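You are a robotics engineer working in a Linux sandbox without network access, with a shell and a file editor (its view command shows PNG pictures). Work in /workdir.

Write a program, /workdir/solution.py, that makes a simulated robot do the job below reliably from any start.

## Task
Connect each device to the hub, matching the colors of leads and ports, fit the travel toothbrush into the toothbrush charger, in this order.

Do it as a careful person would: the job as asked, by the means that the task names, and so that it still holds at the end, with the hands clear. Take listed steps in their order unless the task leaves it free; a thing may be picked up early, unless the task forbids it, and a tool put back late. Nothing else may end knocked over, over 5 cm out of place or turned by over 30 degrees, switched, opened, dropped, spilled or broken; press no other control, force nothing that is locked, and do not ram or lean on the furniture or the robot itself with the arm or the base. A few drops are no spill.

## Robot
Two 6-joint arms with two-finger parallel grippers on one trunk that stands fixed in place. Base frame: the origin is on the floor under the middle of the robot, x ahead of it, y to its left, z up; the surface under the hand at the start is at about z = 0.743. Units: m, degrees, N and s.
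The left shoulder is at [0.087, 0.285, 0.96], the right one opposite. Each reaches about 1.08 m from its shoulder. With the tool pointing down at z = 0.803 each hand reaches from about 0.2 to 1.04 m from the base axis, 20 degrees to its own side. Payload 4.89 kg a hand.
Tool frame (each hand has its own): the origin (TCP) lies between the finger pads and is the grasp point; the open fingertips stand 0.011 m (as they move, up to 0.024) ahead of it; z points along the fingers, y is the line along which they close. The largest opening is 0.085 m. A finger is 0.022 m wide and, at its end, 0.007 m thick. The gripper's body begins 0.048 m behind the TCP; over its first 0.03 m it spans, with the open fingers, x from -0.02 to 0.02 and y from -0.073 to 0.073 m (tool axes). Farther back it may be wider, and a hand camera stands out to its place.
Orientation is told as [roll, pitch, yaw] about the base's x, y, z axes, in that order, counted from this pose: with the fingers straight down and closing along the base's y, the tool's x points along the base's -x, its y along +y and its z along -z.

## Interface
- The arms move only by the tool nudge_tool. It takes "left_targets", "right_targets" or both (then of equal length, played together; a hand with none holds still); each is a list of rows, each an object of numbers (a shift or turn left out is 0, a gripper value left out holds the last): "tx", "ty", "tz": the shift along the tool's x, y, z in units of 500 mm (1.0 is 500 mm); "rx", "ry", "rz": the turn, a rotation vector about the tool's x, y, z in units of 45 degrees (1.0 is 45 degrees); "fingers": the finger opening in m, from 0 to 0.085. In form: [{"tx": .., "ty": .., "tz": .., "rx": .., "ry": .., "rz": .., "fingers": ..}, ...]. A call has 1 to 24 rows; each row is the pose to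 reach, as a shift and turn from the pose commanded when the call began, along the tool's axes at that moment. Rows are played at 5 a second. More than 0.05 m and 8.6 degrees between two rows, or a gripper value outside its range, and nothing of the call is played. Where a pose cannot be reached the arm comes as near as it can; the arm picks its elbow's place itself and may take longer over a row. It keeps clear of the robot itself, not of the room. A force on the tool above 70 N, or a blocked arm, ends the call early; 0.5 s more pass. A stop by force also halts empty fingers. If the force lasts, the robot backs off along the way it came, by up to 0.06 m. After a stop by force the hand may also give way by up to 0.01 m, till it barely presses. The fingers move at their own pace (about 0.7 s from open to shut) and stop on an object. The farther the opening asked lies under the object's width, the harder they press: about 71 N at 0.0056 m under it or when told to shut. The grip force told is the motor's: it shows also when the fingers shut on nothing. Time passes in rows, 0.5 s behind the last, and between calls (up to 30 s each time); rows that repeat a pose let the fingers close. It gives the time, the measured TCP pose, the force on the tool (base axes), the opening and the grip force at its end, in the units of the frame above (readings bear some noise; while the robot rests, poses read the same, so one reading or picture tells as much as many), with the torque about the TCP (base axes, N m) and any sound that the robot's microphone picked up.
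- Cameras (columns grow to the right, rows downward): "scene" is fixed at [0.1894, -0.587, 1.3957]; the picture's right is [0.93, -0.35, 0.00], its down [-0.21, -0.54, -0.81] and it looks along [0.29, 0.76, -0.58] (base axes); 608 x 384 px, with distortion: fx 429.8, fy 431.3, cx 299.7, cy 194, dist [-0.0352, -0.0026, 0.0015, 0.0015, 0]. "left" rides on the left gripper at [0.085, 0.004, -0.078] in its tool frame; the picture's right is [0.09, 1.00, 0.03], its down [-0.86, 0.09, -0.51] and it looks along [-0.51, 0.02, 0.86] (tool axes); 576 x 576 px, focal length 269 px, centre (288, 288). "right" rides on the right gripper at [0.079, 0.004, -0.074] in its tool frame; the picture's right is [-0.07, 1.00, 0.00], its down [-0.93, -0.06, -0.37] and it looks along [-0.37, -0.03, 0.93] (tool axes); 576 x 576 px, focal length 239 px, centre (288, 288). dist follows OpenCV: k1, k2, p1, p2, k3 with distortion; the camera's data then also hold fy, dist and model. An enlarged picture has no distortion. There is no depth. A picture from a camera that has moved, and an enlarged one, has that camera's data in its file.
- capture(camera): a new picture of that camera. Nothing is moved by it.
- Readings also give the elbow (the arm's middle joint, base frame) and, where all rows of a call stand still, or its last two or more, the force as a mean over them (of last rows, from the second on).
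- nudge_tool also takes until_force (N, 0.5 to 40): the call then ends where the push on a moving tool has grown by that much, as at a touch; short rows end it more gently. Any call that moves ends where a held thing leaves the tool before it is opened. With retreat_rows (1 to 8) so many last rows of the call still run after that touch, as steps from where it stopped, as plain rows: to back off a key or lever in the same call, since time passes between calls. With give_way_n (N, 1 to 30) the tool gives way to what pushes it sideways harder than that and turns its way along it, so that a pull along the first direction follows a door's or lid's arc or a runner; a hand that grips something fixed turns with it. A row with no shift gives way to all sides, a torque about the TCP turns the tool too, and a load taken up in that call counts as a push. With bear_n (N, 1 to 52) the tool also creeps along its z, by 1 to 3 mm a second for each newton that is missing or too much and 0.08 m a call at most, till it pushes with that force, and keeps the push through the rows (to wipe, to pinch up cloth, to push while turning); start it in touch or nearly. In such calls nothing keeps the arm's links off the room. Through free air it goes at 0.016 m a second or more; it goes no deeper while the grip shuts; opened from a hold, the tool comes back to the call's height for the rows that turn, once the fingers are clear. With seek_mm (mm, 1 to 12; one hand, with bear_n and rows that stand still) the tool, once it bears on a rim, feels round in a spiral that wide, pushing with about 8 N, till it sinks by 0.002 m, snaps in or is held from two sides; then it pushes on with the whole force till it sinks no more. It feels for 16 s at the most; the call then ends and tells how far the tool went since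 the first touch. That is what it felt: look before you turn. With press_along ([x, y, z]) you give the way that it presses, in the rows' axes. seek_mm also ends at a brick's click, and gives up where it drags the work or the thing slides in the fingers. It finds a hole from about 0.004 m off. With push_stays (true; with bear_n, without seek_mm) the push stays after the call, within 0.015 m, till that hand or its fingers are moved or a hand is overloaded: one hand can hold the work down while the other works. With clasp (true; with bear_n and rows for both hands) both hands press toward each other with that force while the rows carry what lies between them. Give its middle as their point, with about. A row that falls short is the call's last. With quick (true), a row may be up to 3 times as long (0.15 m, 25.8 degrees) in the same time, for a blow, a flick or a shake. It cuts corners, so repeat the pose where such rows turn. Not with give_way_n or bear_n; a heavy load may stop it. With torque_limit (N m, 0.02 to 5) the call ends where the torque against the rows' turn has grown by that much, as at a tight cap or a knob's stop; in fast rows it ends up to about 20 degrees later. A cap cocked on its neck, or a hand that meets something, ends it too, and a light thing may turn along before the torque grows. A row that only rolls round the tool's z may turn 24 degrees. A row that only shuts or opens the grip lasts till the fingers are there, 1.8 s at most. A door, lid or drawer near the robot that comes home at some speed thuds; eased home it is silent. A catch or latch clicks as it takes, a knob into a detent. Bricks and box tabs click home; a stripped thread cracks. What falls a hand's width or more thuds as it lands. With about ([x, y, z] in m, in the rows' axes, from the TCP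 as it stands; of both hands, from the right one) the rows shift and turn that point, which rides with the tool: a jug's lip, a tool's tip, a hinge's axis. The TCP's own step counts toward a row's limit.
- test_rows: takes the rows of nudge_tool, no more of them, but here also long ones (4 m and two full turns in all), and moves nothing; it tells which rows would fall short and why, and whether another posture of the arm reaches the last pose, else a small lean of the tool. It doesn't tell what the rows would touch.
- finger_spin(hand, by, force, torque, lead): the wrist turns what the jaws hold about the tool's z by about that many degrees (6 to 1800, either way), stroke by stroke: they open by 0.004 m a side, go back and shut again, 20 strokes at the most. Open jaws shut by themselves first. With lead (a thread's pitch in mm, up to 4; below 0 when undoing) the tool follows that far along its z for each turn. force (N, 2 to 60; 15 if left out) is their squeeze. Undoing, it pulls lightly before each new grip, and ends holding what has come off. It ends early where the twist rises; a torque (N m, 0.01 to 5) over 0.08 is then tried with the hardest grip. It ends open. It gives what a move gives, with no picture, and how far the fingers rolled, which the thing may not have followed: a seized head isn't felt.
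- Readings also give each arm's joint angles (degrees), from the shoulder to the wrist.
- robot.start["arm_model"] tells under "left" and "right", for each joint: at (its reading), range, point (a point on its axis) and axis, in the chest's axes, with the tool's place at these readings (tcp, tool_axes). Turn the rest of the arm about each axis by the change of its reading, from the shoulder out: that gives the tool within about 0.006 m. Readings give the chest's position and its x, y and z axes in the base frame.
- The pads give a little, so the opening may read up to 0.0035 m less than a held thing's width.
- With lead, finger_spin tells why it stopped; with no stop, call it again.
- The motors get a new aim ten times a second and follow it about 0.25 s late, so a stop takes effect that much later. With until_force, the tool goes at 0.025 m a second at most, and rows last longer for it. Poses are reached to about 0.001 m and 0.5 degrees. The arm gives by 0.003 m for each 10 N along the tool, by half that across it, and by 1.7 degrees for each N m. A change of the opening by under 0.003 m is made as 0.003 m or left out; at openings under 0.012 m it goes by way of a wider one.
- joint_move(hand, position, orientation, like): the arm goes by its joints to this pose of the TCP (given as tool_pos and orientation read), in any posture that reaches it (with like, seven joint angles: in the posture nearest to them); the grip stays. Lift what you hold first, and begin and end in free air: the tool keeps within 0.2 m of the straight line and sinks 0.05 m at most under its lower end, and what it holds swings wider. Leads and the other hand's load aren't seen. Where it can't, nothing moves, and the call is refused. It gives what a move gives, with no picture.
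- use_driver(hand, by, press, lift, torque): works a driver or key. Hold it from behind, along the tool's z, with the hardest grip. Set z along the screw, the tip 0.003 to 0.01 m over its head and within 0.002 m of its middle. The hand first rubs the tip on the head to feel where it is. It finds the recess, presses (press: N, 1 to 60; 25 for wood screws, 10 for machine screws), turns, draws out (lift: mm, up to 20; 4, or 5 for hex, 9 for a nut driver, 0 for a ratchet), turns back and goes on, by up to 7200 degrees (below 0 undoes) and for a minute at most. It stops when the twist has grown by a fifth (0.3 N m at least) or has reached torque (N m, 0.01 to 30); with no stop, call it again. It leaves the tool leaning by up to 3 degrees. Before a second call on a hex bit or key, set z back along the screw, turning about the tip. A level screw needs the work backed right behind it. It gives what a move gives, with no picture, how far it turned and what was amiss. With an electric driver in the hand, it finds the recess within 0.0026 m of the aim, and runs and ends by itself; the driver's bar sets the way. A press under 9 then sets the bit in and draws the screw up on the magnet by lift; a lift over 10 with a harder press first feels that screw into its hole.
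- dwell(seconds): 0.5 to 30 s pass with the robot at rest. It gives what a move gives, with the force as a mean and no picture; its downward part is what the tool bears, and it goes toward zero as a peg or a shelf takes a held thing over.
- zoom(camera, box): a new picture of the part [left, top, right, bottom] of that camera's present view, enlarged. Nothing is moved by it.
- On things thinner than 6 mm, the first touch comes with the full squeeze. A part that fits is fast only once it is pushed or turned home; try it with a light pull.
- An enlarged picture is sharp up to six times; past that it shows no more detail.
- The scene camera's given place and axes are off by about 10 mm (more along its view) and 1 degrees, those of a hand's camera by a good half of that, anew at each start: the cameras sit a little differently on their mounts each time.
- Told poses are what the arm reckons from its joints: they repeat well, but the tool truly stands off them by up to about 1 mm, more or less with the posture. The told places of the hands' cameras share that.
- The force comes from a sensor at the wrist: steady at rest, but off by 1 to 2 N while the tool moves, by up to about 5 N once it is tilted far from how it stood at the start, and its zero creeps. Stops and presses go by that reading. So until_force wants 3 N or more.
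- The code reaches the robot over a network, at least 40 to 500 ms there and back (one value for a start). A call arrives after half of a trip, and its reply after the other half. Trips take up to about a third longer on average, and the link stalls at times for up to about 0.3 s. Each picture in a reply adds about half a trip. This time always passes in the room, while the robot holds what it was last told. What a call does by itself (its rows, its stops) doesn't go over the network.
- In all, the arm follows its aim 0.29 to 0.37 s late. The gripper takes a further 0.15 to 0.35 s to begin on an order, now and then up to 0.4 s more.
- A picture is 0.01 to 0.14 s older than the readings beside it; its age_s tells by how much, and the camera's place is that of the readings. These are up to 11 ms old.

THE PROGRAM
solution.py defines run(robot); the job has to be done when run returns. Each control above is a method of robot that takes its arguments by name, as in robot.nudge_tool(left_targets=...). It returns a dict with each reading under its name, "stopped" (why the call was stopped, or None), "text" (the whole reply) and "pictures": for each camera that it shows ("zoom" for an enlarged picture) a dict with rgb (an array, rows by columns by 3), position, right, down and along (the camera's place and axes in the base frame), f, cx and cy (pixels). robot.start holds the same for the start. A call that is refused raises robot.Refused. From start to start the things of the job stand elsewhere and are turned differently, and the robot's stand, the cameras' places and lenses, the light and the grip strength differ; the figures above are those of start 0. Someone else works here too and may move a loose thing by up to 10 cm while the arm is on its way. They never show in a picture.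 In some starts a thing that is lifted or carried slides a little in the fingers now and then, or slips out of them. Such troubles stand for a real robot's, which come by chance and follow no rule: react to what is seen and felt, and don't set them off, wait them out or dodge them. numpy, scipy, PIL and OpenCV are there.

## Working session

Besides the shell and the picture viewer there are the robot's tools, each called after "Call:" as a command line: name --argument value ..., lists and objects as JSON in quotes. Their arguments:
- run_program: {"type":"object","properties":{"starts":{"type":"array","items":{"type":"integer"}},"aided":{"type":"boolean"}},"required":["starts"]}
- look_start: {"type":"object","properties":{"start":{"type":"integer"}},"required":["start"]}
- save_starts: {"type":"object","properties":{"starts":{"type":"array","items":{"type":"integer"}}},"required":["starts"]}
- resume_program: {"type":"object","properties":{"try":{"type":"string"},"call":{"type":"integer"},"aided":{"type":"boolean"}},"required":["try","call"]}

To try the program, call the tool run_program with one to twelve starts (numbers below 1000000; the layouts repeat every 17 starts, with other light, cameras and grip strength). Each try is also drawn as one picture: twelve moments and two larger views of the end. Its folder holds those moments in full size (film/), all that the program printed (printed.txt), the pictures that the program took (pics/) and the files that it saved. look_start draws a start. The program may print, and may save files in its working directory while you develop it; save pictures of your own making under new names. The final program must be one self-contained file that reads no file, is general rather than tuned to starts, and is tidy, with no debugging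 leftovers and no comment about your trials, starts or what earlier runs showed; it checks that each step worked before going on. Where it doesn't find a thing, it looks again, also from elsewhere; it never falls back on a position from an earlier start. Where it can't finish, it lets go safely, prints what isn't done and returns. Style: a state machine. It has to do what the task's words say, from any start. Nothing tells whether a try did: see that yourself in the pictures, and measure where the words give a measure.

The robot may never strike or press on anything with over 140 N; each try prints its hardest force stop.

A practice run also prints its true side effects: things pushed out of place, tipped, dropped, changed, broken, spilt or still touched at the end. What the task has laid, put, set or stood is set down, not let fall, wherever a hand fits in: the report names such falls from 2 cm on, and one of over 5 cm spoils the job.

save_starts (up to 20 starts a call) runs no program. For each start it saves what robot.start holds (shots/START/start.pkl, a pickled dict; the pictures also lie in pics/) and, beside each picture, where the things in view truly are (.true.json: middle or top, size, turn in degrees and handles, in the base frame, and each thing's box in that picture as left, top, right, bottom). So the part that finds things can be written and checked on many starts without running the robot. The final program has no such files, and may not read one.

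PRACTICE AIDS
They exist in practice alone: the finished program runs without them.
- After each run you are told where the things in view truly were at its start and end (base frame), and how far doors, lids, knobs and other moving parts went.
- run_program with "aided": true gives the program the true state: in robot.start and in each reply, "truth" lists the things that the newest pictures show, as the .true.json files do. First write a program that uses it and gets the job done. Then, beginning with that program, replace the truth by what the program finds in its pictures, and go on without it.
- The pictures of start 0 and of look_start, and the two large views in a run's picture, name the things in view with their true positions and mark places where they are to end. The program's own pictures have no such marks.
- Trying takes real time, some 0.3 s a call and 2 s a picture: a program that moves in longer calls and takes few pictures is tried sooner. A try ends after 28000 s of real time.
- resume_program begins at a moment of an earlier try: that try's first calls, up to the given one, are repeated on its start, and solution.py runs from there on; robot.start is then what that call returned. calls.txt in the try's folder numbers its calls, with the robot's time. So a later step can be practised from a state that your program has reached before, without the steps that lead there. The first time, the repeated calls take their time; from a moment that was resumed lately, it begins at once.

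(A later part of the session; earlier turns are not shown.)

Call:
run_program --starts '[300,301,302,303,304,305,306,307,308,309,310,311]'

```text
start 300: the program ran to its end; ended at 946 s after 363 calls; force stops 0; side effects: none; picture: runs/028_start300/film.png
truly, at the start (base frame, m): green lead middle [0.371, 0.307, 0.737]; green flat plug middle [0.509, 0.385, 0.741], turned -87.0 degrees; green round plug middle [0.462, 0.2, 0.741], turned -127.0 degrees; orange lead middle [0.317, -0.131, 0.737]; orange flat plug middle [0.451, -0.02, 0.741], turned -112.0 degrees; orange round plug middle [0.392, -0.252, 0.741], turned -63.0 degrees; blue lead middle [0.392, -0.007, 0.737]; blue flat plug middle [0.523, 0.113, 0.741], turned -56.0 degrees; blue round plug middle [0.486, -0.098, 0.741], turned -82.0 degrees; travel toothbrush middle [0.521, -0.324, 0.82], turned -94.0 degrees; toothbrush charger top [0.648, 0.145, 0.781], turned -94.0 degrees
truly, at the end (base frame, m): green lead middle [0.504, 0.104, 0.755]; green flat plug middle [0.583, -0.026, 0.761], turned -94.0 degrees; green round plug middle [0.599, 0.149, 0.76], turned -94.0 degrees; orange lead middle [0.491, 0.162, 0.747]; orange flat plug middle [0.587, 0.025, 0.761], turned 86.0 degrees; orange round plug middle [0.609, 0.278, 0.76], turned -94.0 degrees; blue lead middle [0.461, -0.122, 0.745]; blue flat plug middle [0.579, -0.077, 0.761], turned -95.0 degrees; blue round plug middle [0.572, -0.21, 0.76], turned -95.0 degrees; travel toothbrush middle [0.648, 0.145, 0.867], turned -95.0 degrees; toothbrush charger top [0.648, 0.145, 0.781], turned -94.0 degrees

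start 301: the program ran to its end; ended at 1020 s after 383 calls; force stops 0; side effects: none; picture: runs/028_start301/film.png
truly, at the start (base frame, m): green lead middle [0.411, 0.214, 0.752]; green flat plug middle [0.409, 0.375, 0.755], turned -28.0 degrees; green round plug middle [0.591, 0.183, 0.755], turned -77.0 degrees; orange lead middle [0.577, -0.145, 0.751]; orange flat plug middle [0.641, 0.021, 0.755], turned -47.0 degrees; orange round plug middle [0.714, -0.221, 0.755], turned -79.0 degrees; blue lead middle [0.4, 0.239, 0.751]; blue flat plug middle [0.551, 0.316, 0.755], turned -112.0 degrees; blue round plug middle [0.444, 0.073, 0.755], turned -108.0 degrees; travel toothbrush middle [0.644, -0.069, 0.839], turned -66.0 degrees; toothbrush charger top [0.671, 0.348, 0.798], turned -86.0 degrees
truly, at the end (base frame, m): green lead middle [0.552, 0.209, 0.762]; green flat plug middle [0.636, 0.17, 0.774], turned -87.0 degrees; green round plug middle [0.62, 0.344, 0.775], turned -85.0 degrees; orange lead middle [0.513, 0.34, 0.767]; orange flat plug middle [0.632, 0.219, 0.774], turned -87.0 degrees; orange round plug middle [0.61, 0.474, 0.775], turned -85.0 degrees; blue lead middle [0.527, 0.069, 0.758]; blue flat plug middle [0.64, 0.122, 0.774], turned -87.0 degrees; blue round plug middle [0.648, -0.015, 0.776], turned -85.0 degrees; travel toothbrush middle [0.672, 0.348, 0.889], turned -72.0 degrees; toothbrush charger top [0.671, 0.348, 0.798], turned -86.0 degrees
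CARRY_PLUG: the thing was held up on its way
LAY_PLUG: the thing was held up on its way

start 302: the program ran to its end; ended at 1068 s after 389 calls; force stops 0; side effects: none; picture: runs/028_start302/film.png
truly, at the start (base frame, m): green lead middle [0.571, 0.291, 0.753]; green flat plug middle [0.712, 0.36, 0.756], turned -116.0 degrees; green round plug middle [0.628, 0.124, 0.757], turned -122.0 degrees; orange lead middle [0.529, -0.047, 0.752]; orange flat plug middle [0.654, 0.035, 0.756], turned -139.0 degrees; orange round plug middle [0.597, -0.207, 0.757], turned -107.0 degrees; blue lead middle [0.556, 0.104, 0.753]; blue flat plug middle [0.708, 0.149, 0.756], turned -116.0 degrees; blue round plug middle [0.627, -0.022, 0.757], turned -116.0 degrees; travel toothbrush middle [0.883, -0.256, 0.843], turned -68.0 degrees; toothbrush charger top [0.785, 0.217, 0.801], turned -86.0 degrees
truly, at the end (base frame, m): green lead middle [0.644, 0.136, 0.761]; green flat plug middle [0.746, 0.039, 0.776], turned -87.0 degrees; green round plug middle [0.732, 0.214, 0.777], turned -86.0 degrees; orange lead middle [0.657, 0.167, 0.766]; orange flat plug middle [0.743, 0.09, 0.776], turned -86.0 degrees; orange round plug middle [0.723, 0.343, 0.778], turned -86.0 degrees; blue lead middle [0.647, -0.042, 0.763]; blue flat plug middle [0.75, -0.011, 0.776], turned -88.0 degrees; blue round plug middle [0.757, -0.145, 0.777], turned -86.0 degrees; travel toothbrush middle [0.785, 0.218, 0.894], turned -98.0 degrees; toothbrush charger top [0.785, 0.217, 0.801], turned -86.0 degrees
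CARRY_PLUG: the thing was held up on its way
PICK_PLUG: row 1 steps farther than a row can; nothing moved

start 303: the program ran to its end; ended at 1284 s after 489 calls; force stops 0; side effects: none; picture: runs/028_start303/film.png
truly, at the start (base frame, m): green lead middle [0.268, 0.275, 0.744]; green flat plug middle [0.31, 0.419, 0.748], turned -56.0 degrees; green round plug middle [0.417, 0.262, 0.748], turned -56.0 degrees; orange lead middle [0.369, -0.234, 0.744]; orange flat plug middle [0.447, -0.087, 0.748], turned -36.0 degrees; orange round plug middle [0.498, -0.287, 0.748], turned -70.0 degrees; blue lead middle [0.397, 0.19, 0.745]; blue flat plug middle [0.531, 0.201, 0.748], turned -152.0 degrees; blue round plug middle [0.4, 0.009, 0.748], turned -147.0 degrees; travel toothbrush middle [0.46, -0.208, 0.824], turned -91.0 degrees; toothbrush charger top [0.572, 0.274, 0.787], turned -84.0 degrees
truly, at the end (base frame, m): green lead middle [0.464, 0.226, 0.759]; green flat plug middle [0.543, 0.095, 0.767], turned -85.0 degrees; green round plug middle [0.526, 0.268, 0.767], turned -84.0 degrees; orange lead middle [0.421, 0.277, 0.761]; orange flat plug middle [0.537, 0.144, 0.767], turned -85.0 degrees; orange round plug middle [0.512, 0.398, 0.767], turned -83.0 degrees; blue lead middle [0.439, -0.034, 0.751]; blue flat plug middle [0.548, 0.046, 0.767], turned -85.0 degrees; blue round plug middle [0.565, -0.089, 0.766], turned -84.0 degrees; travel toothbrush middle [0.573, 0.274, 0.87], turned -113.0 degrees; toothbrush charger top [0.572, 0.274, 0.787], turned -84.0 degrees
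SEAT_BRUSH: the thing slipped out of the fingers
SEAT_BRUSH: the thing slipped out of the fingers
SEAT_BRUSH: there is no clear way to carry the thing
PARK_BRUSH: there is no clear way to carry the thing

start 304: the program ran to its end; ended at 947 s after 326 calls; force stops 0; side effects: none; picture: runs/028_start304/film.png
truly, at the start (base frame, m): green lead middle [0.487, 0.165, 0.749]; green flat plug middle [0.579, 0.249, 0.753], turned -71.0 degrees; green round plug middle [0.633, 0.102, 0.753], turned -83.0 degrees; orange lead middle [0.327, -0.197, 0.744]; orange flat plug middle [0.425, -0.132, 0.753], turned -126.0 degrees; orange round plug middle [0.452, -0.312, 0.753], turned -110.0 degrees; blue lead middle [0.458, 0.009, 0.75]; blue flat plug middle [0.524, 0.16, 0.753], turned -26.0 degrees; blue round plug middle [0.584, -0.025, 0.753], turned -88.0 degrees; travel toothbrush middle [0.617, -0.283, 0.835], turned -67.0 degrees; toothbrush charger top [0.689, 0.182, 0.795], turned -91.0 degrees
truly, at the end (base frame, m): green lead middle [0.554, 0.127, 0.761]; green flat plug middle [0.633, 0.008, 0.774], turned -92.0 degrees; green round plug middle [0.639, 0.183, 0.773], turned -91.0 degrees; orange lead middle [0.529, 0.192, 0.765]; orange flat plug middle [0.634, 0.06, 0.773], turned -92.0 degrees; orange round plug middle [0.642, 0.313, 0.773], turned -91.0 degrees; blue lead middle [0.517, -0.117, 0.757]; blue flat plug middle [0.632, -0.044, 0.774], turned -91.0 degrees; blue round plug middle [0.63, -0.177, 0.773], turned -92.0 degrees; travel toothbrush middle [0.689, 0.182, 0.883], turned -68.0 degrees; toothbrush charger top [0.689, 0.182, 0.795], turned -91.0 degrees

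start 305: the program ran to its end; ended at 905 s after 340 calls; force stops 0; side effects: none; picture: runs/028_start305/film.png
truly, at the start (base frame, m): green lead middle [0.344, 0.271, 0.733]; green flat plug middle [0.486, 0.329, 0.738], turned -98.0 degrees; green round plug middle [0.412, 0.133, 0.738], turned -124.0 degrees; orange lead middle [0.319, -0.32, 0.733]; orange flat plug middle [0.412, -0.281, 0.738], turned -136.0 degrees; orange round plug middle [0.443, -0.44, 0.738], turned -116.0 degrees; blue lead middle [0.299, -0.02, 0.733]; blue flat plug middle [0.414, 0.092, 0.738], turned -66.0 degrees; blue round plug middle [0.421, -0.083, 0.738], turned -87.0 degrees; travel toothbrush middle [0.589, -0.395, 0.821], turned -91.0 degrees; toothbrush charger top [0.555, 0.117, 0.78], turned -92.0 degrees
truly, at the end (base frame, m): green lead middle [0.44, 0.082, 0.749]; green flat plug middle [0.498, -0.055, 0.758], turned -94.0 degrees; green round plug middle [0.505, 0.119, 0.758], turned -92.0 degrees; orange lead middle [0.407, 0.096, 0.743]; orange flat plug middle [0.5, -0.005, 0.758], turned 88.0 degrees; orange round plug middle [0.51, 0.249, 0.758], turned -92.0 degrees; blue lead middle [0.405, -0.116, 0.742]; blue flat plug middle [0.496, -0.106, 0.758], turned -94.0 degrees; blue round plug middle [0.492, -0.241, 0.758], turned -93.0 degrees; travel toothbrush middle [0.555, 0.117, 0.87], turned -91.0 degrees; toothbrush charger top [0.555, 0.117, 0.78], turned -92.0 degrees

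start 306: the program ran to its end; ended at 1504 s after 517 calls; force stops 0; side effects: none; picture: runs/028_start306/film.png
truly, at the start (base frame, m): green lead middle [0.366, 0.258, 0.746]; green flat plug middle [0.373, 0.449, 0.749], turned -27.0 degrees; green round plug middle [0.492, 0.233, 0.749], turned -30.0 degrees; orange lead middle [0.484, -0.159, 0.746]; orange flat plug middle [0.603, -0.066, 0.749], turned -66.0 degrees; orange round plug middle [0.598, -0.235, 0.749], turned -93.0 degrees; blue lead middle [0.47, 0.196, 0.746]; blue flat plug middle [0.578, 0.286, 0.749], turned -92.0 degrees; blue round plug middle [0.591, 0.107, 0.749], turned -117.0 degrees; travel toothbrush middle [0.618, -0.187, 0.825], turned -69.0 degrees; toothbrush charger top [0.641, 0.259, 0.788], turned -86.0 degrees
truly, at the end (base frame, m): green lead middle [0.518, 0.123, 0.757]; green flat plug middle [0.605, 0.082, 0.768], turned -87.0 degrees; green round plug middle [0.595, 0.256, 0.768], turned -85.0 degrees; orange lead middle [0.535, 0.225, 0.753]; orange flat plug middle [0.603, 0.128, 0.767], turned -87.0 degrees; orange round plug middle [0.586, 0.386, 0.768], turned -85.0 degrees; blue lead middle [0.508, -0.017, 0.761]; blue flat plug middle [0.608, 0.035, 0.767], turned -86.0 degrees; blue round plug middle [0.617, -0.103, 0.768], turned -86.0 degrees; travel toothbrush middle [0.639, 0.259, 0.87], turned -44.0 degrees; toothbrush charger top [0.641, 0.259, 0.788], turned -86.0 degrees
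PUSH_PLUG: the blue round plug did not go home
PICK_PLUG: the fingers did not close on the thing alone

start 307: the program ran to its end; ended at 946 s after 354 calls; force stops 0; side effects: none; picture: runs/028_start307/film.png
truly, at the start (base frame, m): green lead middle [0.329, 0.255, 0.735]; green flat plug middle [0.397, 0.356, 0.739], turned -67.0 degrees; green round plug middle [0.477, 0.23, 0.74], turned -84.0 degrees; orange lead middle [0.295, -0.272, 0.735]; orange flat plug middle [0.352, -0.129, 0.739], turned -43.0 degrees; orange round plug middle [0.442, -0.354, 0.74], turned -68.0 degrees; blue lead middle [0.36, -0.004, 0.735]; blue flat plug middle [0.287, 0.157, 0.739], turned -12.0 degrees; blue round plug middle [0.504, 0.044, 0.74], turned -14.0 degrees; travel toothbrush middle [0.562, -0.226, 0.821], turned -62.0 degrees; toothbrush charger top [0.583, 0.187, 0.782], turned -89.0 degrees
truly, at the end (base frame, m): green lead middle [0.473, 0.05, 0.743]; green flat plug middle [0.541, 0.011, 0.758], turned -89.0 degrees; green round plug middle [0.533, 0.186, 0.759], turned -88.0 degrees; orange lead middle [0.442, 0.212, 0.75]; orange flat plug middle [0.54, 0.058, 0.757], turned -89.0 degrees; orange round plug middle [0.53, 0.316, 0.76], turned -89.0 degrees; blue lead middle [0.477, -0.167, 0.75]; blue flat plug middle [0.542, -0.035, 0.757], turned -87.0 degrees; blue round plug middle [0.542, -0.174, 0.76], turned -89.0 degrees; travel toothbrush middle [0.584, 0.187, 0.87], turned -107.0 degrees; toothbrush charger top [0.583, 0.187, 0.782], turned -89.0 degrees

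start 308: the program ran to its end; ended at 924 s after 330 calls; force stops 0; side effects: none; picture: runs/028_start308/film.png
truly, at the start (base frame, m): green lead middle [0.478, 0.273, 0.751]; green flat plug middle [0.641, 0.334, 0.754], turned -99.0 degrees; green round plug middle [0.532, 0.179, 0.755], turned -75.0 degrees; orange lead middle [0.463, -0.221, 0.751]; orange flat plug middle [0.562, -0.129, 0.754], turned -96.0 degrees; orange round plug middle [0.58, -0.281, 0.755], turned -61.0 degrees; blue lead middle [0.505, 0.109, 0.751]; blue flat plug middle [0.602, 0.223, 0.754], turned -80.0 degrees; blue round plug middle [0.637, 0.036, 0.755], turned -80.0 degrees; travel toothbrush middle [0.714, -0.3, 0.838], turned -74.0 degrees; toothbrush charger top [0.745, 0.2, 0.798], turned -88.0 degrees
truly, at the end (base frame, m): green lead middle [0.592, 0.083, 0.772]; green flat plug middle [0.707, 0.023, 0.772], turned -88.0 degrees; green round plug middle [0.695, 0.198, 0.775], turned -87.0 degrees; orange lead middle [0.591, 0.204, 0.765]; orange flat plug middle [0.705, 0.07, 0.772], turned -88.0 degrees; orange round plug middle [0.689, 0.328, 0.775], turned -88.0 degrees; blue lead middle [0.592, -0.085, 0.758]; blue flat plug middle [0.709, -0.023, 0.772], turned -89.0 degrees; blue round plug middle [0.71, -0.162, 0.775], turned -88.0 degrees; travel toothbrush middle [0.747, 0.2, 0.888], turned -74.0 degrees; toothbrush charger top [0.745, 0.2, 0.798], turned -88.0 degrees

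start 309: the program ran to its end; ended at 836 s after 342 calls; force stops 0; side effects: none; picture: runs/028_start309/film.png
truly, at the start (base frame, m): green lead middle [0.373, 0.365, 0.733]; green flat plug middle [0.487, 0.441, 0.737], turned -107.0 degrees; green round plug middle [0.481, 0.228, 0.737], turned -119.0 degrees; orange lead middle [0.342, 0.025, 0.734]; orange flat plug middle [0.476, 0.09, 0.737], turned -111.0 degrees; orange round plug middle [0.412, -0.139, 0.737], turned -139.0 degrees; blue lead middle [0.36, -0.017, 0.733]; blue flat plug middle [0.362, 0.178, 0.737], turned -12.0 degrees; blue round plug middle [0.474, -0.046, 0.737], turned -22.0 degrees; travel toothbrush middle [0.689, -0.238, 0.815], turned -97.0 degrees; toothbrush charger top [0.583, 0.244, 0.777], turned -88.0 degrees
truly, at the end (base frame, m): green lead middle [0.427, 0.16, 0.766]; green flat plug middle [0.541, 0.067, 0.756], turned -88.0 degrees; green round plug middle [0.535, 0.242, 0.755], turned -88.0 degrees; orange lead middle [0.453, 0.227, 0.744]; orange flat plug middle [0.539, 0.117, 0.757], turned -89.0 degrees; orange round plug middle [0.53, 0.371, 0.755], turned -87.0 degrees; blue lead middle [0.429, -0.051, 0.74]; blue flat plug middle [0.543, 0.017, 0.757], turned -87.0 degrees; blue round plug middle [0.551, -0.118, 0.755], turned -88.0 degrees; travel toothbrush middle [0.584, 0.244, 0.861], turned -112.0 degrees; toothbrush charger top [0.583, 0.244, 0.777], turned -88.0 degrees

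start 310: the program ran to its end; ended at 956 s after 352 calls; force stops 0; side effects: none; picture: runs/028_start310/film.png
truly, at the start (base frame, m): green lead middle [0.321, 0.313, 0.735]; green flat plug middle [0.478, 0.371, 0.741], turned -86.0 degrees; green round plug middle [0.393, 0.216, 0.741], turned -115.0 degrees; orange lead middle [0.419, -0.057, 0.737]; orange flat plug middle [0.568, -0.034, 0.742], turned -122.0 degrees; orange round plug middle [0.471, -0.197, 0.741], turned -121.0 degrees; blue lead middle [0.435, 0.072, 0.738]; blue flat plug middle [0.488, 0.213, 0.741], turned -59.0 degrees; blue round plug middle [0.584, 0.049, 0.741], turned -59.0 degrees; travel toothbrush middle [0.611, -0.127, 0.818], turned -74.0 degrees; toothbrush charger top [0.653, 0.332, 0.78], turned -87.0 degrees
truly, at the end (base frame, m): green lead middle [0.501, 0.21, 0.761]; green flat plug middle [0.611, 0.154, 0.762], turned -87.0 degrees; green round plug middle [0.606, 0.329, 0.759], turned -87.0 degrees; orange lead middle [0.5, 0.322, 0.761]; orange flat plug middle [0.608, 0.207, 0.762], turned -87.0 degrees; orange round plug middle [0.599, 0.459, 0.759], turned -86.0 degrees; blue lead middle [0.502, 0.033, 0.745]; blue flat plug middle [0.614, 0.101, 0.762], turned -87.0 degrees; blue round plug middle [0.627, -0.03, 0.759], turned -87.0 degrees; travel toothbrush middle [0.654, 0.333, 0.864], turned -33.0 degrees; toothbrush charger top [0.653, 0.332, 0.78], turned -87.0 degrees
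PARK_BRUSH: the thing was held up on its way

start 311: the program ran to its end; ended at 1120 s after 410 calls; force stops 0; side effects: none; picture: runs/028_start311/film.png
truly, at the start (base frame, m): green lead middle [0.367, 0.184, 0.741]; green flat plug middle [0.501, 0.327, 0.748], turned -63.0 degrees; green round plug middle [0.438, 0.08, 0.748], turned -56.0 degrees; orange lead middle [0.534, -0.223, 0.744]; orange flat plug middle [0.582, -0.086, 0.748], turned -60.0 degrees; orange round plug middle [0.698, -0.268, 0.748], turned -81.0 degrees; blue lead middle [0.509, 0.176, 0.744]; blue flat plug middle [0.616, 0.205, 0.748], turned -97.0 degrees; blue round plug middle [0.621, 0.058, 0.748], turned -108.0 degrees; travel toothbrush middle [0.612, -0.36, 0.827], turned -86.0 degrees; toothbrush charger top [0.708, 0.167, 0.788], turned -97.0 degrees
truly, at the end (base frame, m): green lead middle [0.534, 0.097, 0.772]; green flat plug middle [0.637, -0.001, 0.768], turned -97.0 degrees; green round plug middle [0.66, 0.172, 0.767], turned -96.0 degrees; orange lead middle [0.55, 0.181, 0.756]; orange flat plug middle [0.643, 0.051, 0.768], turned 82.0 degrees; orange round plug middle [0.675, 0.301, 0.767], turned -96.0 degrees; blue lead middle [0.513, -0.082, 0.752]; blue flat plug middle [0.631, -0.053, 0.769], turned -97.0 degrees; blue round plug middle [0.619, -0.185, 0.767], turned -97.0 degrees; travel toothbrush middle [0.708, 0.167, 0.874], turned -86.0 degrees; toothbrush charger top [0.708, 0.167, 0.788], turned -97.0 degrees
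LAY_PLUG: there is no clear way to carry the thing
LAY_PLUG: there is no clear way to carry the thing
LAY_PLUG: there is no clear way to carry the thing
LAY_PLUG: there is no clear way to carry the thing
```

```bash
cd /workdir && cmp solution.py runs/clean_028.py && echo same; cat ends.py | head -30; python3 ends.py 028; ls v | tail -5
```

```text
same
# ends.py PREFIX [cols size]: last overhead picture of the table's middle in each try
import sys,cv2,glob,json,numpy as np,os
cols,size=(int(a) for a in (sys.argv[2:4] or (4,360)))
ims=[]
for run in sorted(glob.glob(f'runs/{sys.argv[1]}_start*')):
    fs=sorted(glob.glob(run+'/pics/*zoom.json')); info=[json.load(open(f)) for f in fs]
    high=[d['position'][2]>1.15 for d in info]
    i=max(k for k in range(len(fs)-2) if all(high[k:k+3]) and abs(info[k+1]['position'][1]-info[k+2]['position'][1])>0.8 and int(os.path.basename(fs[k+2])[:3])-int(os.path.basename(fs[k+1])[:3])==1)
    im=cv2.imread(fs[i][:-4]+'png')
    im=cv2.resize(im,(size,size),interpolation=cv2.INTER_AREA)[size//5:]; cv2.putText(im,run.split('start')[1],(3,16),0,0.6,(0,255,255),2); ims.append(im)
while len(ims)%cols: ims.append(ims[0]*0)
cv2.imwrite('v/t.png',np.vstack([np.hstack(ims[k:k+cols]) for k in range(0,len(ims),cols)]))
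m3.png
m4.png
m5.png
sc.png
t.png
```

```bash
cd /workdir && cat calls.py | head -30; grep -n -i -E "refus|farther|stopped" runs/028_start302/calls.txt | cut -c1-220 | head -20; head -5 runs/028_start302/calls.txt | cut -c1-300
```

```text
import json,sys,glob
L=[json.loads(l) for l in open(glob.glob(f'/workdir/runs/{sys.argv[1]}/**/rec.txt',recursive=True)[0])]
s='left'
for rng in sys.argv[2:]:
    a,b=map(int,rng.split('-'))
    for i in range(a,min(b+1,len(L))):
        n,kw,r=L[i]
        if n in('zoom','capture'): print(i,n,kw.get('camera')); continue
        s='right' if 'right_targets' in kw else 'left'
        print(i,{k[:5]:([round(x,2) for x in v] if isinstance(v,list) else v) for k,v in kw.items()},r.get('time_s'),r.get(s+'_tool_pos'),r.get(s+'_orientation'),'F',r.get(s+'_ft_force'),'M',r.get(s+'_moment'),r.get(s+'_grip_width'),r['text'][:110].replace('\n',' | '))
1 2.5 s nudge_tool
2 5.1 s nudge_tool
3 5.3 s capture
4 5.6 s capture
5 8.8 s nudge_tool
```

View /workdir/v/t.png

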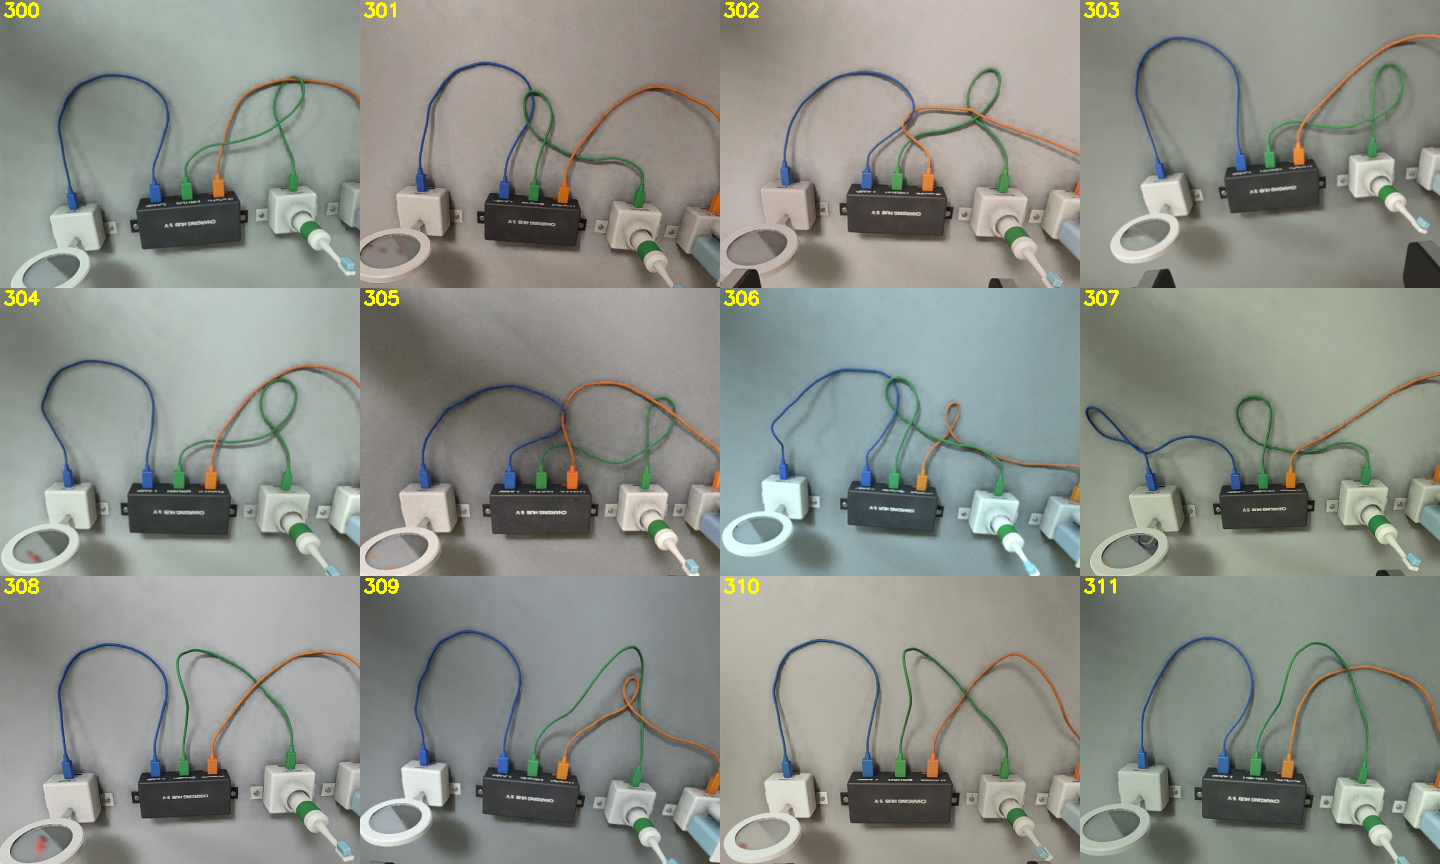

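View /workdir/runs/028_start303/film.png

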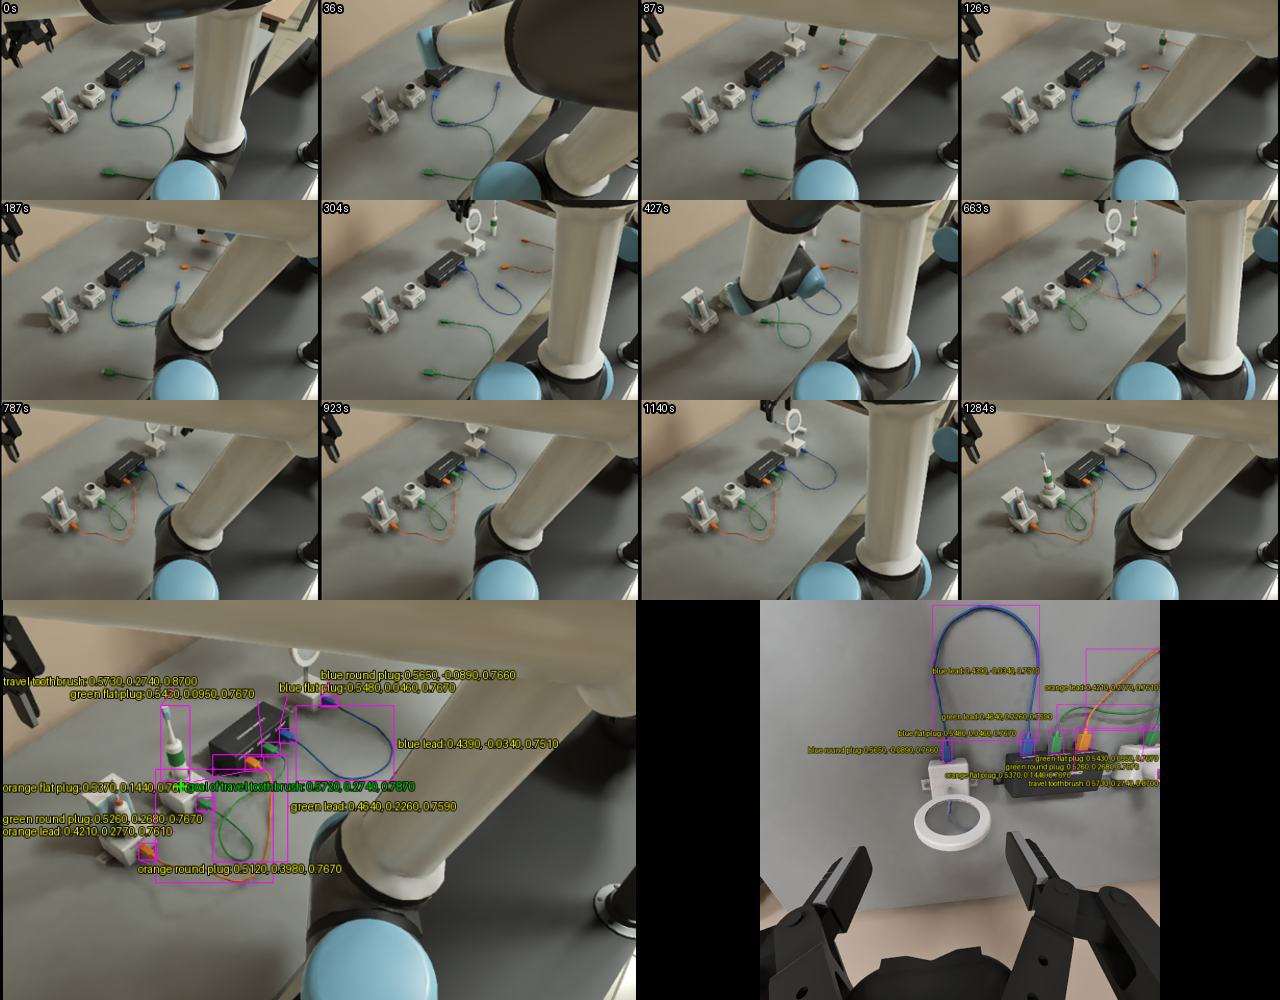

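Call:
run_program --starts '[312,313,314,315,316,329,330,331,332,333,348,323]'

```text
start 312: the program ran to its end; ended at 811 s after 322 calls; force stops 0; side effects: none; picture: runs/029_start312/film.png
truly, at the start (base frame, m): green lead middle [0.363, 0.318, 0.75]; green flat plug middle [0.498, 0.395, 0.754], turned -90.0 degrees; green round plug middle [0.454, 0.193, 0.754], turned -112.0 degrees; orange lead middle [0.299, -0.14, 0.747]; orange flat plug middle [0.381, 0.016, 0.754], turned -54.0 degrees; orange round plug middle [0.421, -0.203, 0.754], turned -70.0 degrees; blue lead middle [0.36, -0.043, 0.751]; blue flat plug middle [0.43, 0.098, 0.754], turned -52.0 degrees; blue round plug middle [0.501, -0.143, 0.754], turned -86.0 degrees; travel toothbrush middle [0.766, -0.231, 0.829], turned -112.0 degrees; toothbrush charger top [0.613, 0.184, 0.793], turned -84.0 degrees
truly, at the end (base frame, m): green lead middle [0.471, 0.059, 0.774]; green flat plug middle [0.585, 0.005, 0.773], turned -85.0 degrees; green round plug middle [0.567, 0.179, 0.772], turned -83.0 degrees; orange lead middle [0.462, 0.178, 0.767]; orange flat plug middle [0.581, 0.051, 0.772], turned -84.0 degrees; orange round plug middle [0.553, 0.308, 0.772], turned -84.0 degrees; blue lead middle [0.483, -0.114, 0.758]; blue flat plug middle [0.59, -0.042, 0.773], turned -84.0 degrees; blue round plug middle [0.605, -0.179, 0.772], turned -84.0 degrees; toothbrush charger top [0.613, 0.184, 0.793], turned -84.0 degrees

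start 313: the program ran to its end; ended at 1004 s after 394 calls; force stops 0; side effects: none; picture: runs/029_start313/film.png
truly, at the start (base frame, m): green lead middle [0.516, 0.254, 0.735]; green flat plug middle [0.651, 0.276, 0.739], turned -121.0 degrees; green round plug middle [0.57, 0.102, 0.739], turned -117.0 degrees; orange lead middle [0.396, -0.258, 0.735]; orange flat plug middle [0.49, -0.273, 0.739], turned -151.0 degrees; orange round plug middle [0.47, -0.401, 0.739], turned -141.0 degrees; blue lead middle [0.501, -0.064, 0.735]; blue flat plug middle [0.561, 0.069, 0.739], turned -64.0 degrees; blue round plug middle [0.65, -0.181, 0.739], turned -107.0 degrees; travel toothbrush middle [0.744, -0.375, 0.819], turned -100.0 degrees; toothbrush charger top [0.704, 0.087, 0.78], turned -96.0 degrees
truly, at the end (base frame, m): green lead middle [0.565, -0.027, 0.745]; green flat plug middle [0.638, -0.082, 0.758], turned -96.0 degrees; green round plug middle [0.655, 0.092, 0.758], turned -96.0 degrees; orange lead middle [0.551, 0.107, 0.754]; orange flat plug middle [0.643, -0.033, 0.757], turned -97.0 degrees; orange round plug middle [0.669, 0.221, 0.758], turned -96.0 degrees; blue lead middle [0.517, -0.168, 0.741]; blue flat plug middle [0.632, -0.13, 0.757], turned -97.0 degrees; blue round plug middle [0.618, -0.266, 0.758], turned -97.0 degrees; travel toothbrush middle [0.704, 0.087, 0.866], turned -145.0 degrees; toothbrush charger top [0.704, 0.087, 0.78], turned -96.0 degrees
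PUSH_PLUG: the blue flat plug does not sit right in its port

start 314: the program ran to its end; ended at 914 s after 344 calls; force stops 0; side effects: none; picture: runs/029_start314/film.png
truly, at the start (base frame, m): green lead middle [0.446, 0.149, 0.743]; green flat plug middle [0.57, 0.222, 0.746], turned -107.0 degrees; green round plug middle [0.547, 0.029, 0.746], turned -105.0 degrees; orange lead middle [0.317, -0.274, 0.736]; orange flat plug middle [0.353, -0.124, 0.746], turned -87.0 degrees; orange round plug middle [0.468, -0.415, 0.746], turned -120.0 degrees; blue lead middle [0.464, 0.037, 0.742]; blue flat plug middle [0.578, 0.124, 0.746], turned -106.0 degrees; blue round plug middle [0.562, -0.106, 0.746], turned -111.0 degrees; travel toothbrush middle [0.538, -0.35, 0.825], turned -104.0 degrees; toothbrush charger top [0.691, 0.103, 0.786], turned -95.0 degrees
truly, at the end (base frame, m): green lead middle [0.547, 0.041, 0.752]; green flat plug middle [0.631, -0.067, 0.764], turned -96.0 degrees; green round plug middle [0.644, 0.107, 0.765], turned -94.0 degrees; orange lead middle [0.537, 0.11, 0.761]; orange flat plug middle [0.635, -0.021, 0.764], turned -96.0 degrees; orange round plug middle [0.655, 0.236, 0.766], turned -95.0 degrees; blue lead middle [0.504, -0.167, 0.749]; blue flat plug middle [0.627, -0.114, 0.764], turned -96.0 degrees; blue round plug middle [0.613, -0.252, 0.765], turned -95.0 degrees; travel toothbrush middle [0.692, 0.102, 0.871], turned -104.0 degrees; toothbrush charger top [0.691, 0.103, 0.786], turned -95.0 degrees

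start 315: the program ran to its end; ended at 925 s after 357 calls; force stops 0; side effects: none; picture: runs/029_start315/film.png
truly, at the start (base frame, m): green lead middle [0.457, 0.155, 0.736]; green flat plug middle [0.521, 0.268, 0.74], turned -65.0 degrees; green round plug middle [0.608, 0.145, 0.74], turned -61.0 degrees; orange lead middle [0.301, -0.156, 0.732]; orange flat plug middle [0.428, -0.023, 0.74], turned -56.0 degrees; orange round plug middle [0.39, -0.249, 0.74], turned -75.0 degrees; blue lead middle [0.385, -0.05, 0.736]; blue flat plug middle [0.52, 0.039, 0.74], turned -88.0 degrees; blue round plug middle [0.463, -0.08, 0.74], turned -48.0 degrees; travel toothbrush middle [0.725, -0.361, 0.818], turned -94.0 degrees; toothbrush charger top [0.677, 0.09, 0.78], turned -95.0 degrees
truly, at the end (base frame, m): green lead middle [0.513, -0.008, 0.76]; green flat plug middle [0.612, -0.079, 0.76], turned -96.0 degrees; green round plug middle [0.63, 0.095, 0.759], turned -95.0 degrees; orange lead middle [0.527, 0.123, 0.754]; orange flat plug middle [0.616, -0.029, 0.76], turned -99.0 degrees; orange round plug middle [0.642, 0.224, 0.759], turned -95.0 degrees; blue lead middle [0.484, -0.185, 0.744]; blue flat plug middle [0.607, -0.128, 0.76], turned -96.0 degrees; blue round plug middle [0.595, -0.264, 0.759], turned -95.0 degrees; travel toothbrush middle [0.678, 0.09, 0.865], turned -153.0 degrees; toothbrush charger top [0.677, 0.09, 0.78], turned -95.0 degrees

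start 316: the program ran to its end; ended at 1100 s after 380 calls; force stops 0; side effects: none; picture: runs/029_start316/film.png
truly, at the start (base frame, m): green lead middle [0.408, 0.144, 0.74]; green flat plug middle [0.482, 0.272, 0.744], turned -91.0 degrees; green round plug middle [0.549, 0.084, 0.744], turned -58.0 degrees; orange lead middle [0.454, -0.31, 0.74]; orange flat plug middle [0.556, -0.21, 0.744], turned -77.0 degrees; orange round plug middle [0.583, -0.346, 0.744], turned -69.0 degrees; blue lead middle [0.431, -0.107, 0.74]; blue flat plug middle [0.511, -0.022, 0.744], turned -83.0 degrees; blue round plug middle [0.573, -0.1, 0.744], turned -62.0 degrees; travel toothbrush middle [0.572, -0.272, 0.824], turned -98.0 degrees; toothbrush charger top [0.668, 0.131, 0.785], turned -94.0 degrees
truly, at the end (base frame, m): green lead middle [0.524, 0.011, 0.748]; green flat plug middle [0.602, -0.039, 0.765], turned -95.0 degrees; green round plug middle [0.619, 0.135, 0.763], turned -93.0 degrees; orange lead middle [0.508, 0.153, 0.756]; orange flat plug middle [0.606, 0.014, 0.765], turned -94.0 degrees; orange round plug middle [0.628, 0.265, 0.763], turned -94.0 degrees; blue lead middle [0.476, -0.164, 0.746]; blue flat plug middle [0.598, -0.092, 0.766], turned -94.0 degrees; blue round plug middle [0.593, -0.224, 0.763], turned -94.0 degrees; travel toothbrush middle [0.667, 0.131, 0.871], turned -80.0 degrees; toothbrush charger top [0.668, 0.131, 0.785], turned -94.0 degrees

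start 329: the program ran to its end; ended at 829 s after 330 calls; force stops 0; side effects: none; picture: runs/029_start329/film.png
truly, at the start (base frame, m): green lead middle [0.363, 0.318, 0.75]; green flat plug middle [0.498, 0.395, 0.754], turned -89.0 degrees; green round plug middle [0.454, 0.193, 0.754], turned -113.0 degrees; orange lead middle [0.299, -0.14, 0.747]; orange flat plug middle [0.381, 0.016, 0.754], turned -54.0 degrees; orange round plug middle [0.421, -0.203, 0.754], turned -70.0 degrees; blue lead middle [0.36, -0.043, 0.751]; blue flat plug middle [0.43, 0.098, 0.754], turned -52.0 degrees; blue round plug middle [0.501, -0.143, 0.754], turned -85.0 degrees; travel toothbrush middle [0.766, -0.231, 0.829], turned -112.0 degrees; toothbrush charger top [0.613, 0.184, 0.793], turned -84.0 degrees
truly, at the end (base frame, m): green lead middle [0.474, 0.055, 0.773]; green flat plug middle [0.585, 0.005, 0.773], turned -84.0 degrees; green round plug middle [0.567, 0.178, 0.772], turned -83.0 degrees; orange lead middle [0.461, 0.177, 0.766]; orange flat plug middle [0.581, 0.051, 0.772], turned -85.0 degrees; orange round plug middle [0.553, 0.308, 0.772], turned -85.0 degrees; blue lead middle [0.483, -0.114, 0.758]; blue flat plug middle [0.59, -0.042, 0.773], turned -84.0 degrees; blue round plug middle [0.605, -0.179, 0.772], turned -84.0 degrees; travel toothbrush middle [0.614, 0.183, 0.874], turned -172.0 degrees; toothbrush charger top [0.613, 0.184, 0.793], turned -84.0 degrees

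start 330: the program ran to its end; ended at 881 s after 340 calls; force stops 0; side effects: none; picture: runs/029_start330/film.png
truly, at the start (base frame, m): green lead middle [0.516, 0.254, 0.735]; green flat plug middle [0.651, 0.276, 0.739], turned -121.0 degrees; green round plug middle [0.57, 0.102, 0.739], turned -117.0 degrees; orange lead middle [0.396, -0.258, 0.735]; orange flat plug middle [0.49, -0.273, 0.739], turned -151.0 degrees; orange round plug middle [0.47, -0.401, 0.739], turned -139.0 degrees; blue lead middle [0.501, -0.064, 0.735]; blue flat plug middle [0.561, 0.069, 0.739], turned -64.0 degrees; blue round plug middle [0.65, -0.181, 0.739], turned -107.0 degrees; travel toothbrush middle [0.744, -0.375, 0.819], turned -100.0 degrees; toothbrush charger top [0.704, 0.087, 0.78], turned -96.0 degrees
truly, at the end (base frame, m): green lead middle [0.567, -0.03, 0.744]; green flat plug middle [0.638, -0.082, 0.757], turned -96.0 degrees; green round plug middle [0.656, 0.092, 0.758], turned -96.0 degrees; orange lead middle [0.551, 0.107, 0.755]; orange flat plug middle [0.643, -0.033, 0.758], turned -97.0 degrees; orange round plug middle [0.669, 0.221, 0.758], turned -96.0 degrees; blue lead middle [0.518, -0.165, 0.741]; blue flat plug middle [0.633, -0.13, 0.757], turned -97.0 degrees; blue round plug middle [0.618, -0.266, 0.758], turned -96.0 degrees; travel toothbrush middle [0.705, 0.086, 0.866], turned -146.0 degrees; toothbrush charger top [0.704, 0.087, 0.78], turned -96.0 degrees

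start 331: the program ran to its end; ended at 975 s after 343 calls; force stops 0; side effects: none; picture: runs/029_start331/film.png
truly, at the start (base frame, m): green lead middle [0.446, 0.148, 0.743]; green flat plug middle [0.57, 0.222, 0.746], turned -107.0 degrees; green round plug middle [0.547, 0.029, 0.746], turned -105.0 degrees; orange lead middle [0.317, -0.274, 0.736]; orange flat plug middle [0.354, -0.124, 0.746], turned -87.0 degrees; orange round plug middle [0.468, -0.415, 0.746], turned -120.0 degrees; blue lead middle [0.464, 0.037, 0.742]; blue flat plug middle [0.578, 0.124, 0.746], turned -106.0 degrees; blue round plug middle [0.562, -0.106, 0.746], turned -110.0 degrees; travel toothbrush middle [0.537, -0.35, 0.825], turned -104.0 degrees; toothbrush charger top [0.691, 0.102, 0.786], turned -95.0 degrees
truly, at the end (base frame, m): green lead middle [0.541, 0.036, 0.763]; green flat plug middle [0.631, -0.068, 0.764], turned -97.0 degrees; green round plug middle [0.644, 0.106, 0.765], turned -94.0 degrees; orange lead middle [0.538, 0.107, 0.756]; orange flat plug middle [0.634, -0.022, 0.764], turned -95.0 degrees; orange round plug middle [0.655, 0.236, 0.765], turned -95.0 degrees; blue lead middle [0.504, -0.168, 0.749]; blue flat plug middle [0.627, -0.114, 0.764], turned -96.0 degrees; blue round plug middle [0.613, -0.252, 0.765], turned -95.0 degrees; travel toothbrush middle [0.693, 0.102, 0.871], turned -106.0 degrees; toothbrush charger top [0.691, 0.102, 0.786], turned -95.0 degrees

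start 332: the program ran to its end; ended at 1085 s after 362 calls; force stops 0; side effects: none; picture: runs/029_start332/film.png
truly, at the start (base frame, m): green lead middle [0.457, 0.154, 0.736]; green flat plug middle [0.521, 0.268, 0.74], turned -63.0 degrees; green round plug middle [0.608, 0.145, 0.74], turned -63.0 degrees; orange lead middle [0.302, -0.157, 0.732]; orange flat plug middle [0.428, -0.023, 0.74], turned -55.0 degrees; orange round plug middle [0.389, -0.249, 0.74], turned -72.0 degrees; blue lead middle [0.385, -0.05, 0.736]; blue flat plug middle [0.52, 0.039, 0.74], turned -88.0 degrees; blue round plug middle [0.463, -0.08, 0.74], turned -49.0 degrees; travel toothbrush middle [0.725, -0.361, 0.818], turned -94.0 degrees; toothbrush charger top [0.677, 0.09, 0.78], turned -95.0 degrees
truly, at the end (base frame, m): green lead middle [0.513, -0.009, 0.76]; green flat plug middle [0.611, -0.079, 0.76], turned -96.0 degrees; green round plug middle [0.629, 0.095, 0.759], turned -95.0 degrees; orange lead middle [0.525, 0.118, 0.753]; orange flat plug middle [0.616, -0.03, 0.76], turned -97.0 degrees; orange round plug middle [0.642, 0.224, 0.76], turned -95.0 degrees; blue lead middle [0.484, -0.185, 0.744]; blue flat plug middle [0.607, -0.128, 0.76], turned -96.0 degrees; blue round plug middle [0.595, -0.264, 0.759], turned -95.0 degrees; travel toothbrush middle [0.678, 0.09, 0.865], turned -154.0 degrees; toothbrush charger top [0.677, 0.09, 0.78], turned -95.0 degrees

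start 333: the program ran to its end; ended at 950 s after 353 calls; force stops 0; side effects: none; picture: runs/029_start333/film.png
truly, at the start (base frame, m): green lead middle [0.408, 0.143, 0.74]; green flat plug middle [0.482, 0.271, 0.744], turned -90.0 degrees; green round plug middle [0.549, 0.084, 0.744], turned -59.0 degrees; orange lead middle [0.454, -0.31, 0.74]; orange flat plug middle [0.556, -0.21, 0.744], turned -77.0 degrees; orange round plug middle [0.583, -0.346, 0.744], turned -69.0 degrees; blue lead middle [0.431, -0.107, 0.74]; blue flat plug middle [0.511, -0.022, 0.744], turned -83.0 degrees; blue round plug middle [0.573, -0.1, 0.744], turned -62.0 degrees; travel toothbrush middle [0.572, -0.272, 0.824], turned -98.0 degrees; toothbrush charger top [0.668, 0.131, 0.785], turned -94.0 degrees
truly, at the end (base frame, m): green lead middle [0.522, 0.013, 0.748]; green flat plug middle [0.602, -0.039, 0.765], turned -96.0 degrees; green round plug middle [0.619, 0.135, 0.763], turned -93.0 degrees; orange lead middle [0.508, 0.152, 0.756]; orange flat plug middle [0.606, 0.014, 0.765], turned -95.0 degrees; orange round plug middle [0.628, 0.265, 0.763], turned -94.0 degrees; blue lead middle [0.475, -0.153, 0.748]; blue flat plug middle [0.598, -0.092, 0.765], turned -94.0 degrees; blue round plug middle [0.593, -0.224, 0.763], turned -94.0 degrees; travel toothbrush middle [0.668, 0.131, 0.871], turned -74.0 degrees; toothbrush charger top [0.668, 0.131, 0.785], turned -94.0 degrees

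start 348: the program ran to its end; ended at 913 s after 343 calls; force stops 0; side effects: none; picture: runs/029_start348/film.png
truly, at the start (base frame, m): green lead middle [0.446, 0.149, 0.743]; green flat plug middle [0.57, 0.222, 0.746], turned -107.0 degrees; green round plug middle [0.547, 0.029, 0.746], turned -106.0 degrees; orange lead middle [0.318, -0.271, 0.737]; orange flat plug middle [0.353, -0.124, 0.746], turned -89.0 degrees; orange round plug middle [0.468, -0.416, 0.746], turned -124.0 degrees; blue lead middle [0.464, 0.037, 0.742]; blue flat plug middle [0.578, 0.124, 0.746], turned -106.0 degrees; blue round plug middle [0.562, -0.106, 0.746], turned -111.0 degrees; travel toothbrush middle [0.537, -0.35, 0.825], turned -104.0 degrees; toothbrush charger top [0.691, 0.102, 0.786], turned -95.0 degrees
truly, at the end (base frame, m): green lead middle [0.533, 0.049, 0.771]; green flat plug middle [0.631, -0.068, 0.764], turned -96.0 degrees; green round plug middle [0.644, 0.106, 0.766], turned -94.0 degrees; orange lead middle [0.54, 0.101, 0.758]; orange flat plug middle [0.635, -0.022, 0.764], turned -95.0 degrees; orange round plug middle [0.655, 0.236, 0.765], turned -95.0 degrees; blue lead middle [0.504, -0.164, 0.749]; blue flat plug middle [0.627, -0.114, 0.764], turned -96.0 degrees; blue round plug middle [0.613, -0.252, 0.765], turned -95.0 degrees; travel toothbrush middle [0.691, 0.102, 0.871], turned -105.0 degrees; toothbrush charger top [0.691, 0.102, 0.786], turned -95.0 degrees

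start 323: the program ran to its end; ended at 959 s after 357 calls; force stops 0; side effects: none; picture: runs/029_start323/film.png
truly, at the start (base frame, m): green lead middle [0.366, 0.258, 0.746]; green flat plug middle [0.373, 0.449, 0.749], turned -25.0 degrees; green round plug middle [0.494, 0.234, 0.749], turned -34.0 degrees; orange lead middle [0.485, -0.159, 0.746]; orange flat plug middle [0.604, -0.067, 0.749], turned -69.0 degrees; orange round plug middle [0.598, -0.235, 0.749], turned -89.0 degrees; blue lead middle [0.469, 0.195, 0.746]; blue flat plug middle [0.578, 0.286, 0.749], turned -92.0 degrees; blue round plug middle [0.591, 0.108, 0.749], turned -113.0 degrees; travel toothbrush middle [0.618, -0.187, 0.825], turned -69.0 degrees; toothbrush charger top [0.641, 0.259, 0.788], turned -86.0 degrees
truly, at the end (base frame, m): green lead middle [0.532, 0.114, 0.754]; green flat plug middle [0.606, 0.082, 0.768], turned -87.0 degrees; green round plug middle [0.595, 0.256, 0.768], turned -86.0 degrees; orange lead middle [0.491, 0.253, 0.764]; orange flat plug middle [0.603, 0.128, 0.768], turned -86.0 degrees; orange round plug middle [0.587, 0.386, 0.768], turned -86.0 degrees; blue lead middle [0.54, -0.027, 0.757]; blue flat plug middle [0.608, 0.035, 0.768], turned -85.0 degrees; blue round plug middle [0.617, -0.103, 0.768], turned -87.0 degrees; travel toothbrush middle [0.641, 0.259, 0.87], turned -48.0 degrees; toothbrush charger top [0.641, 0.259, 0.788], turned -86.0 degrees
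```

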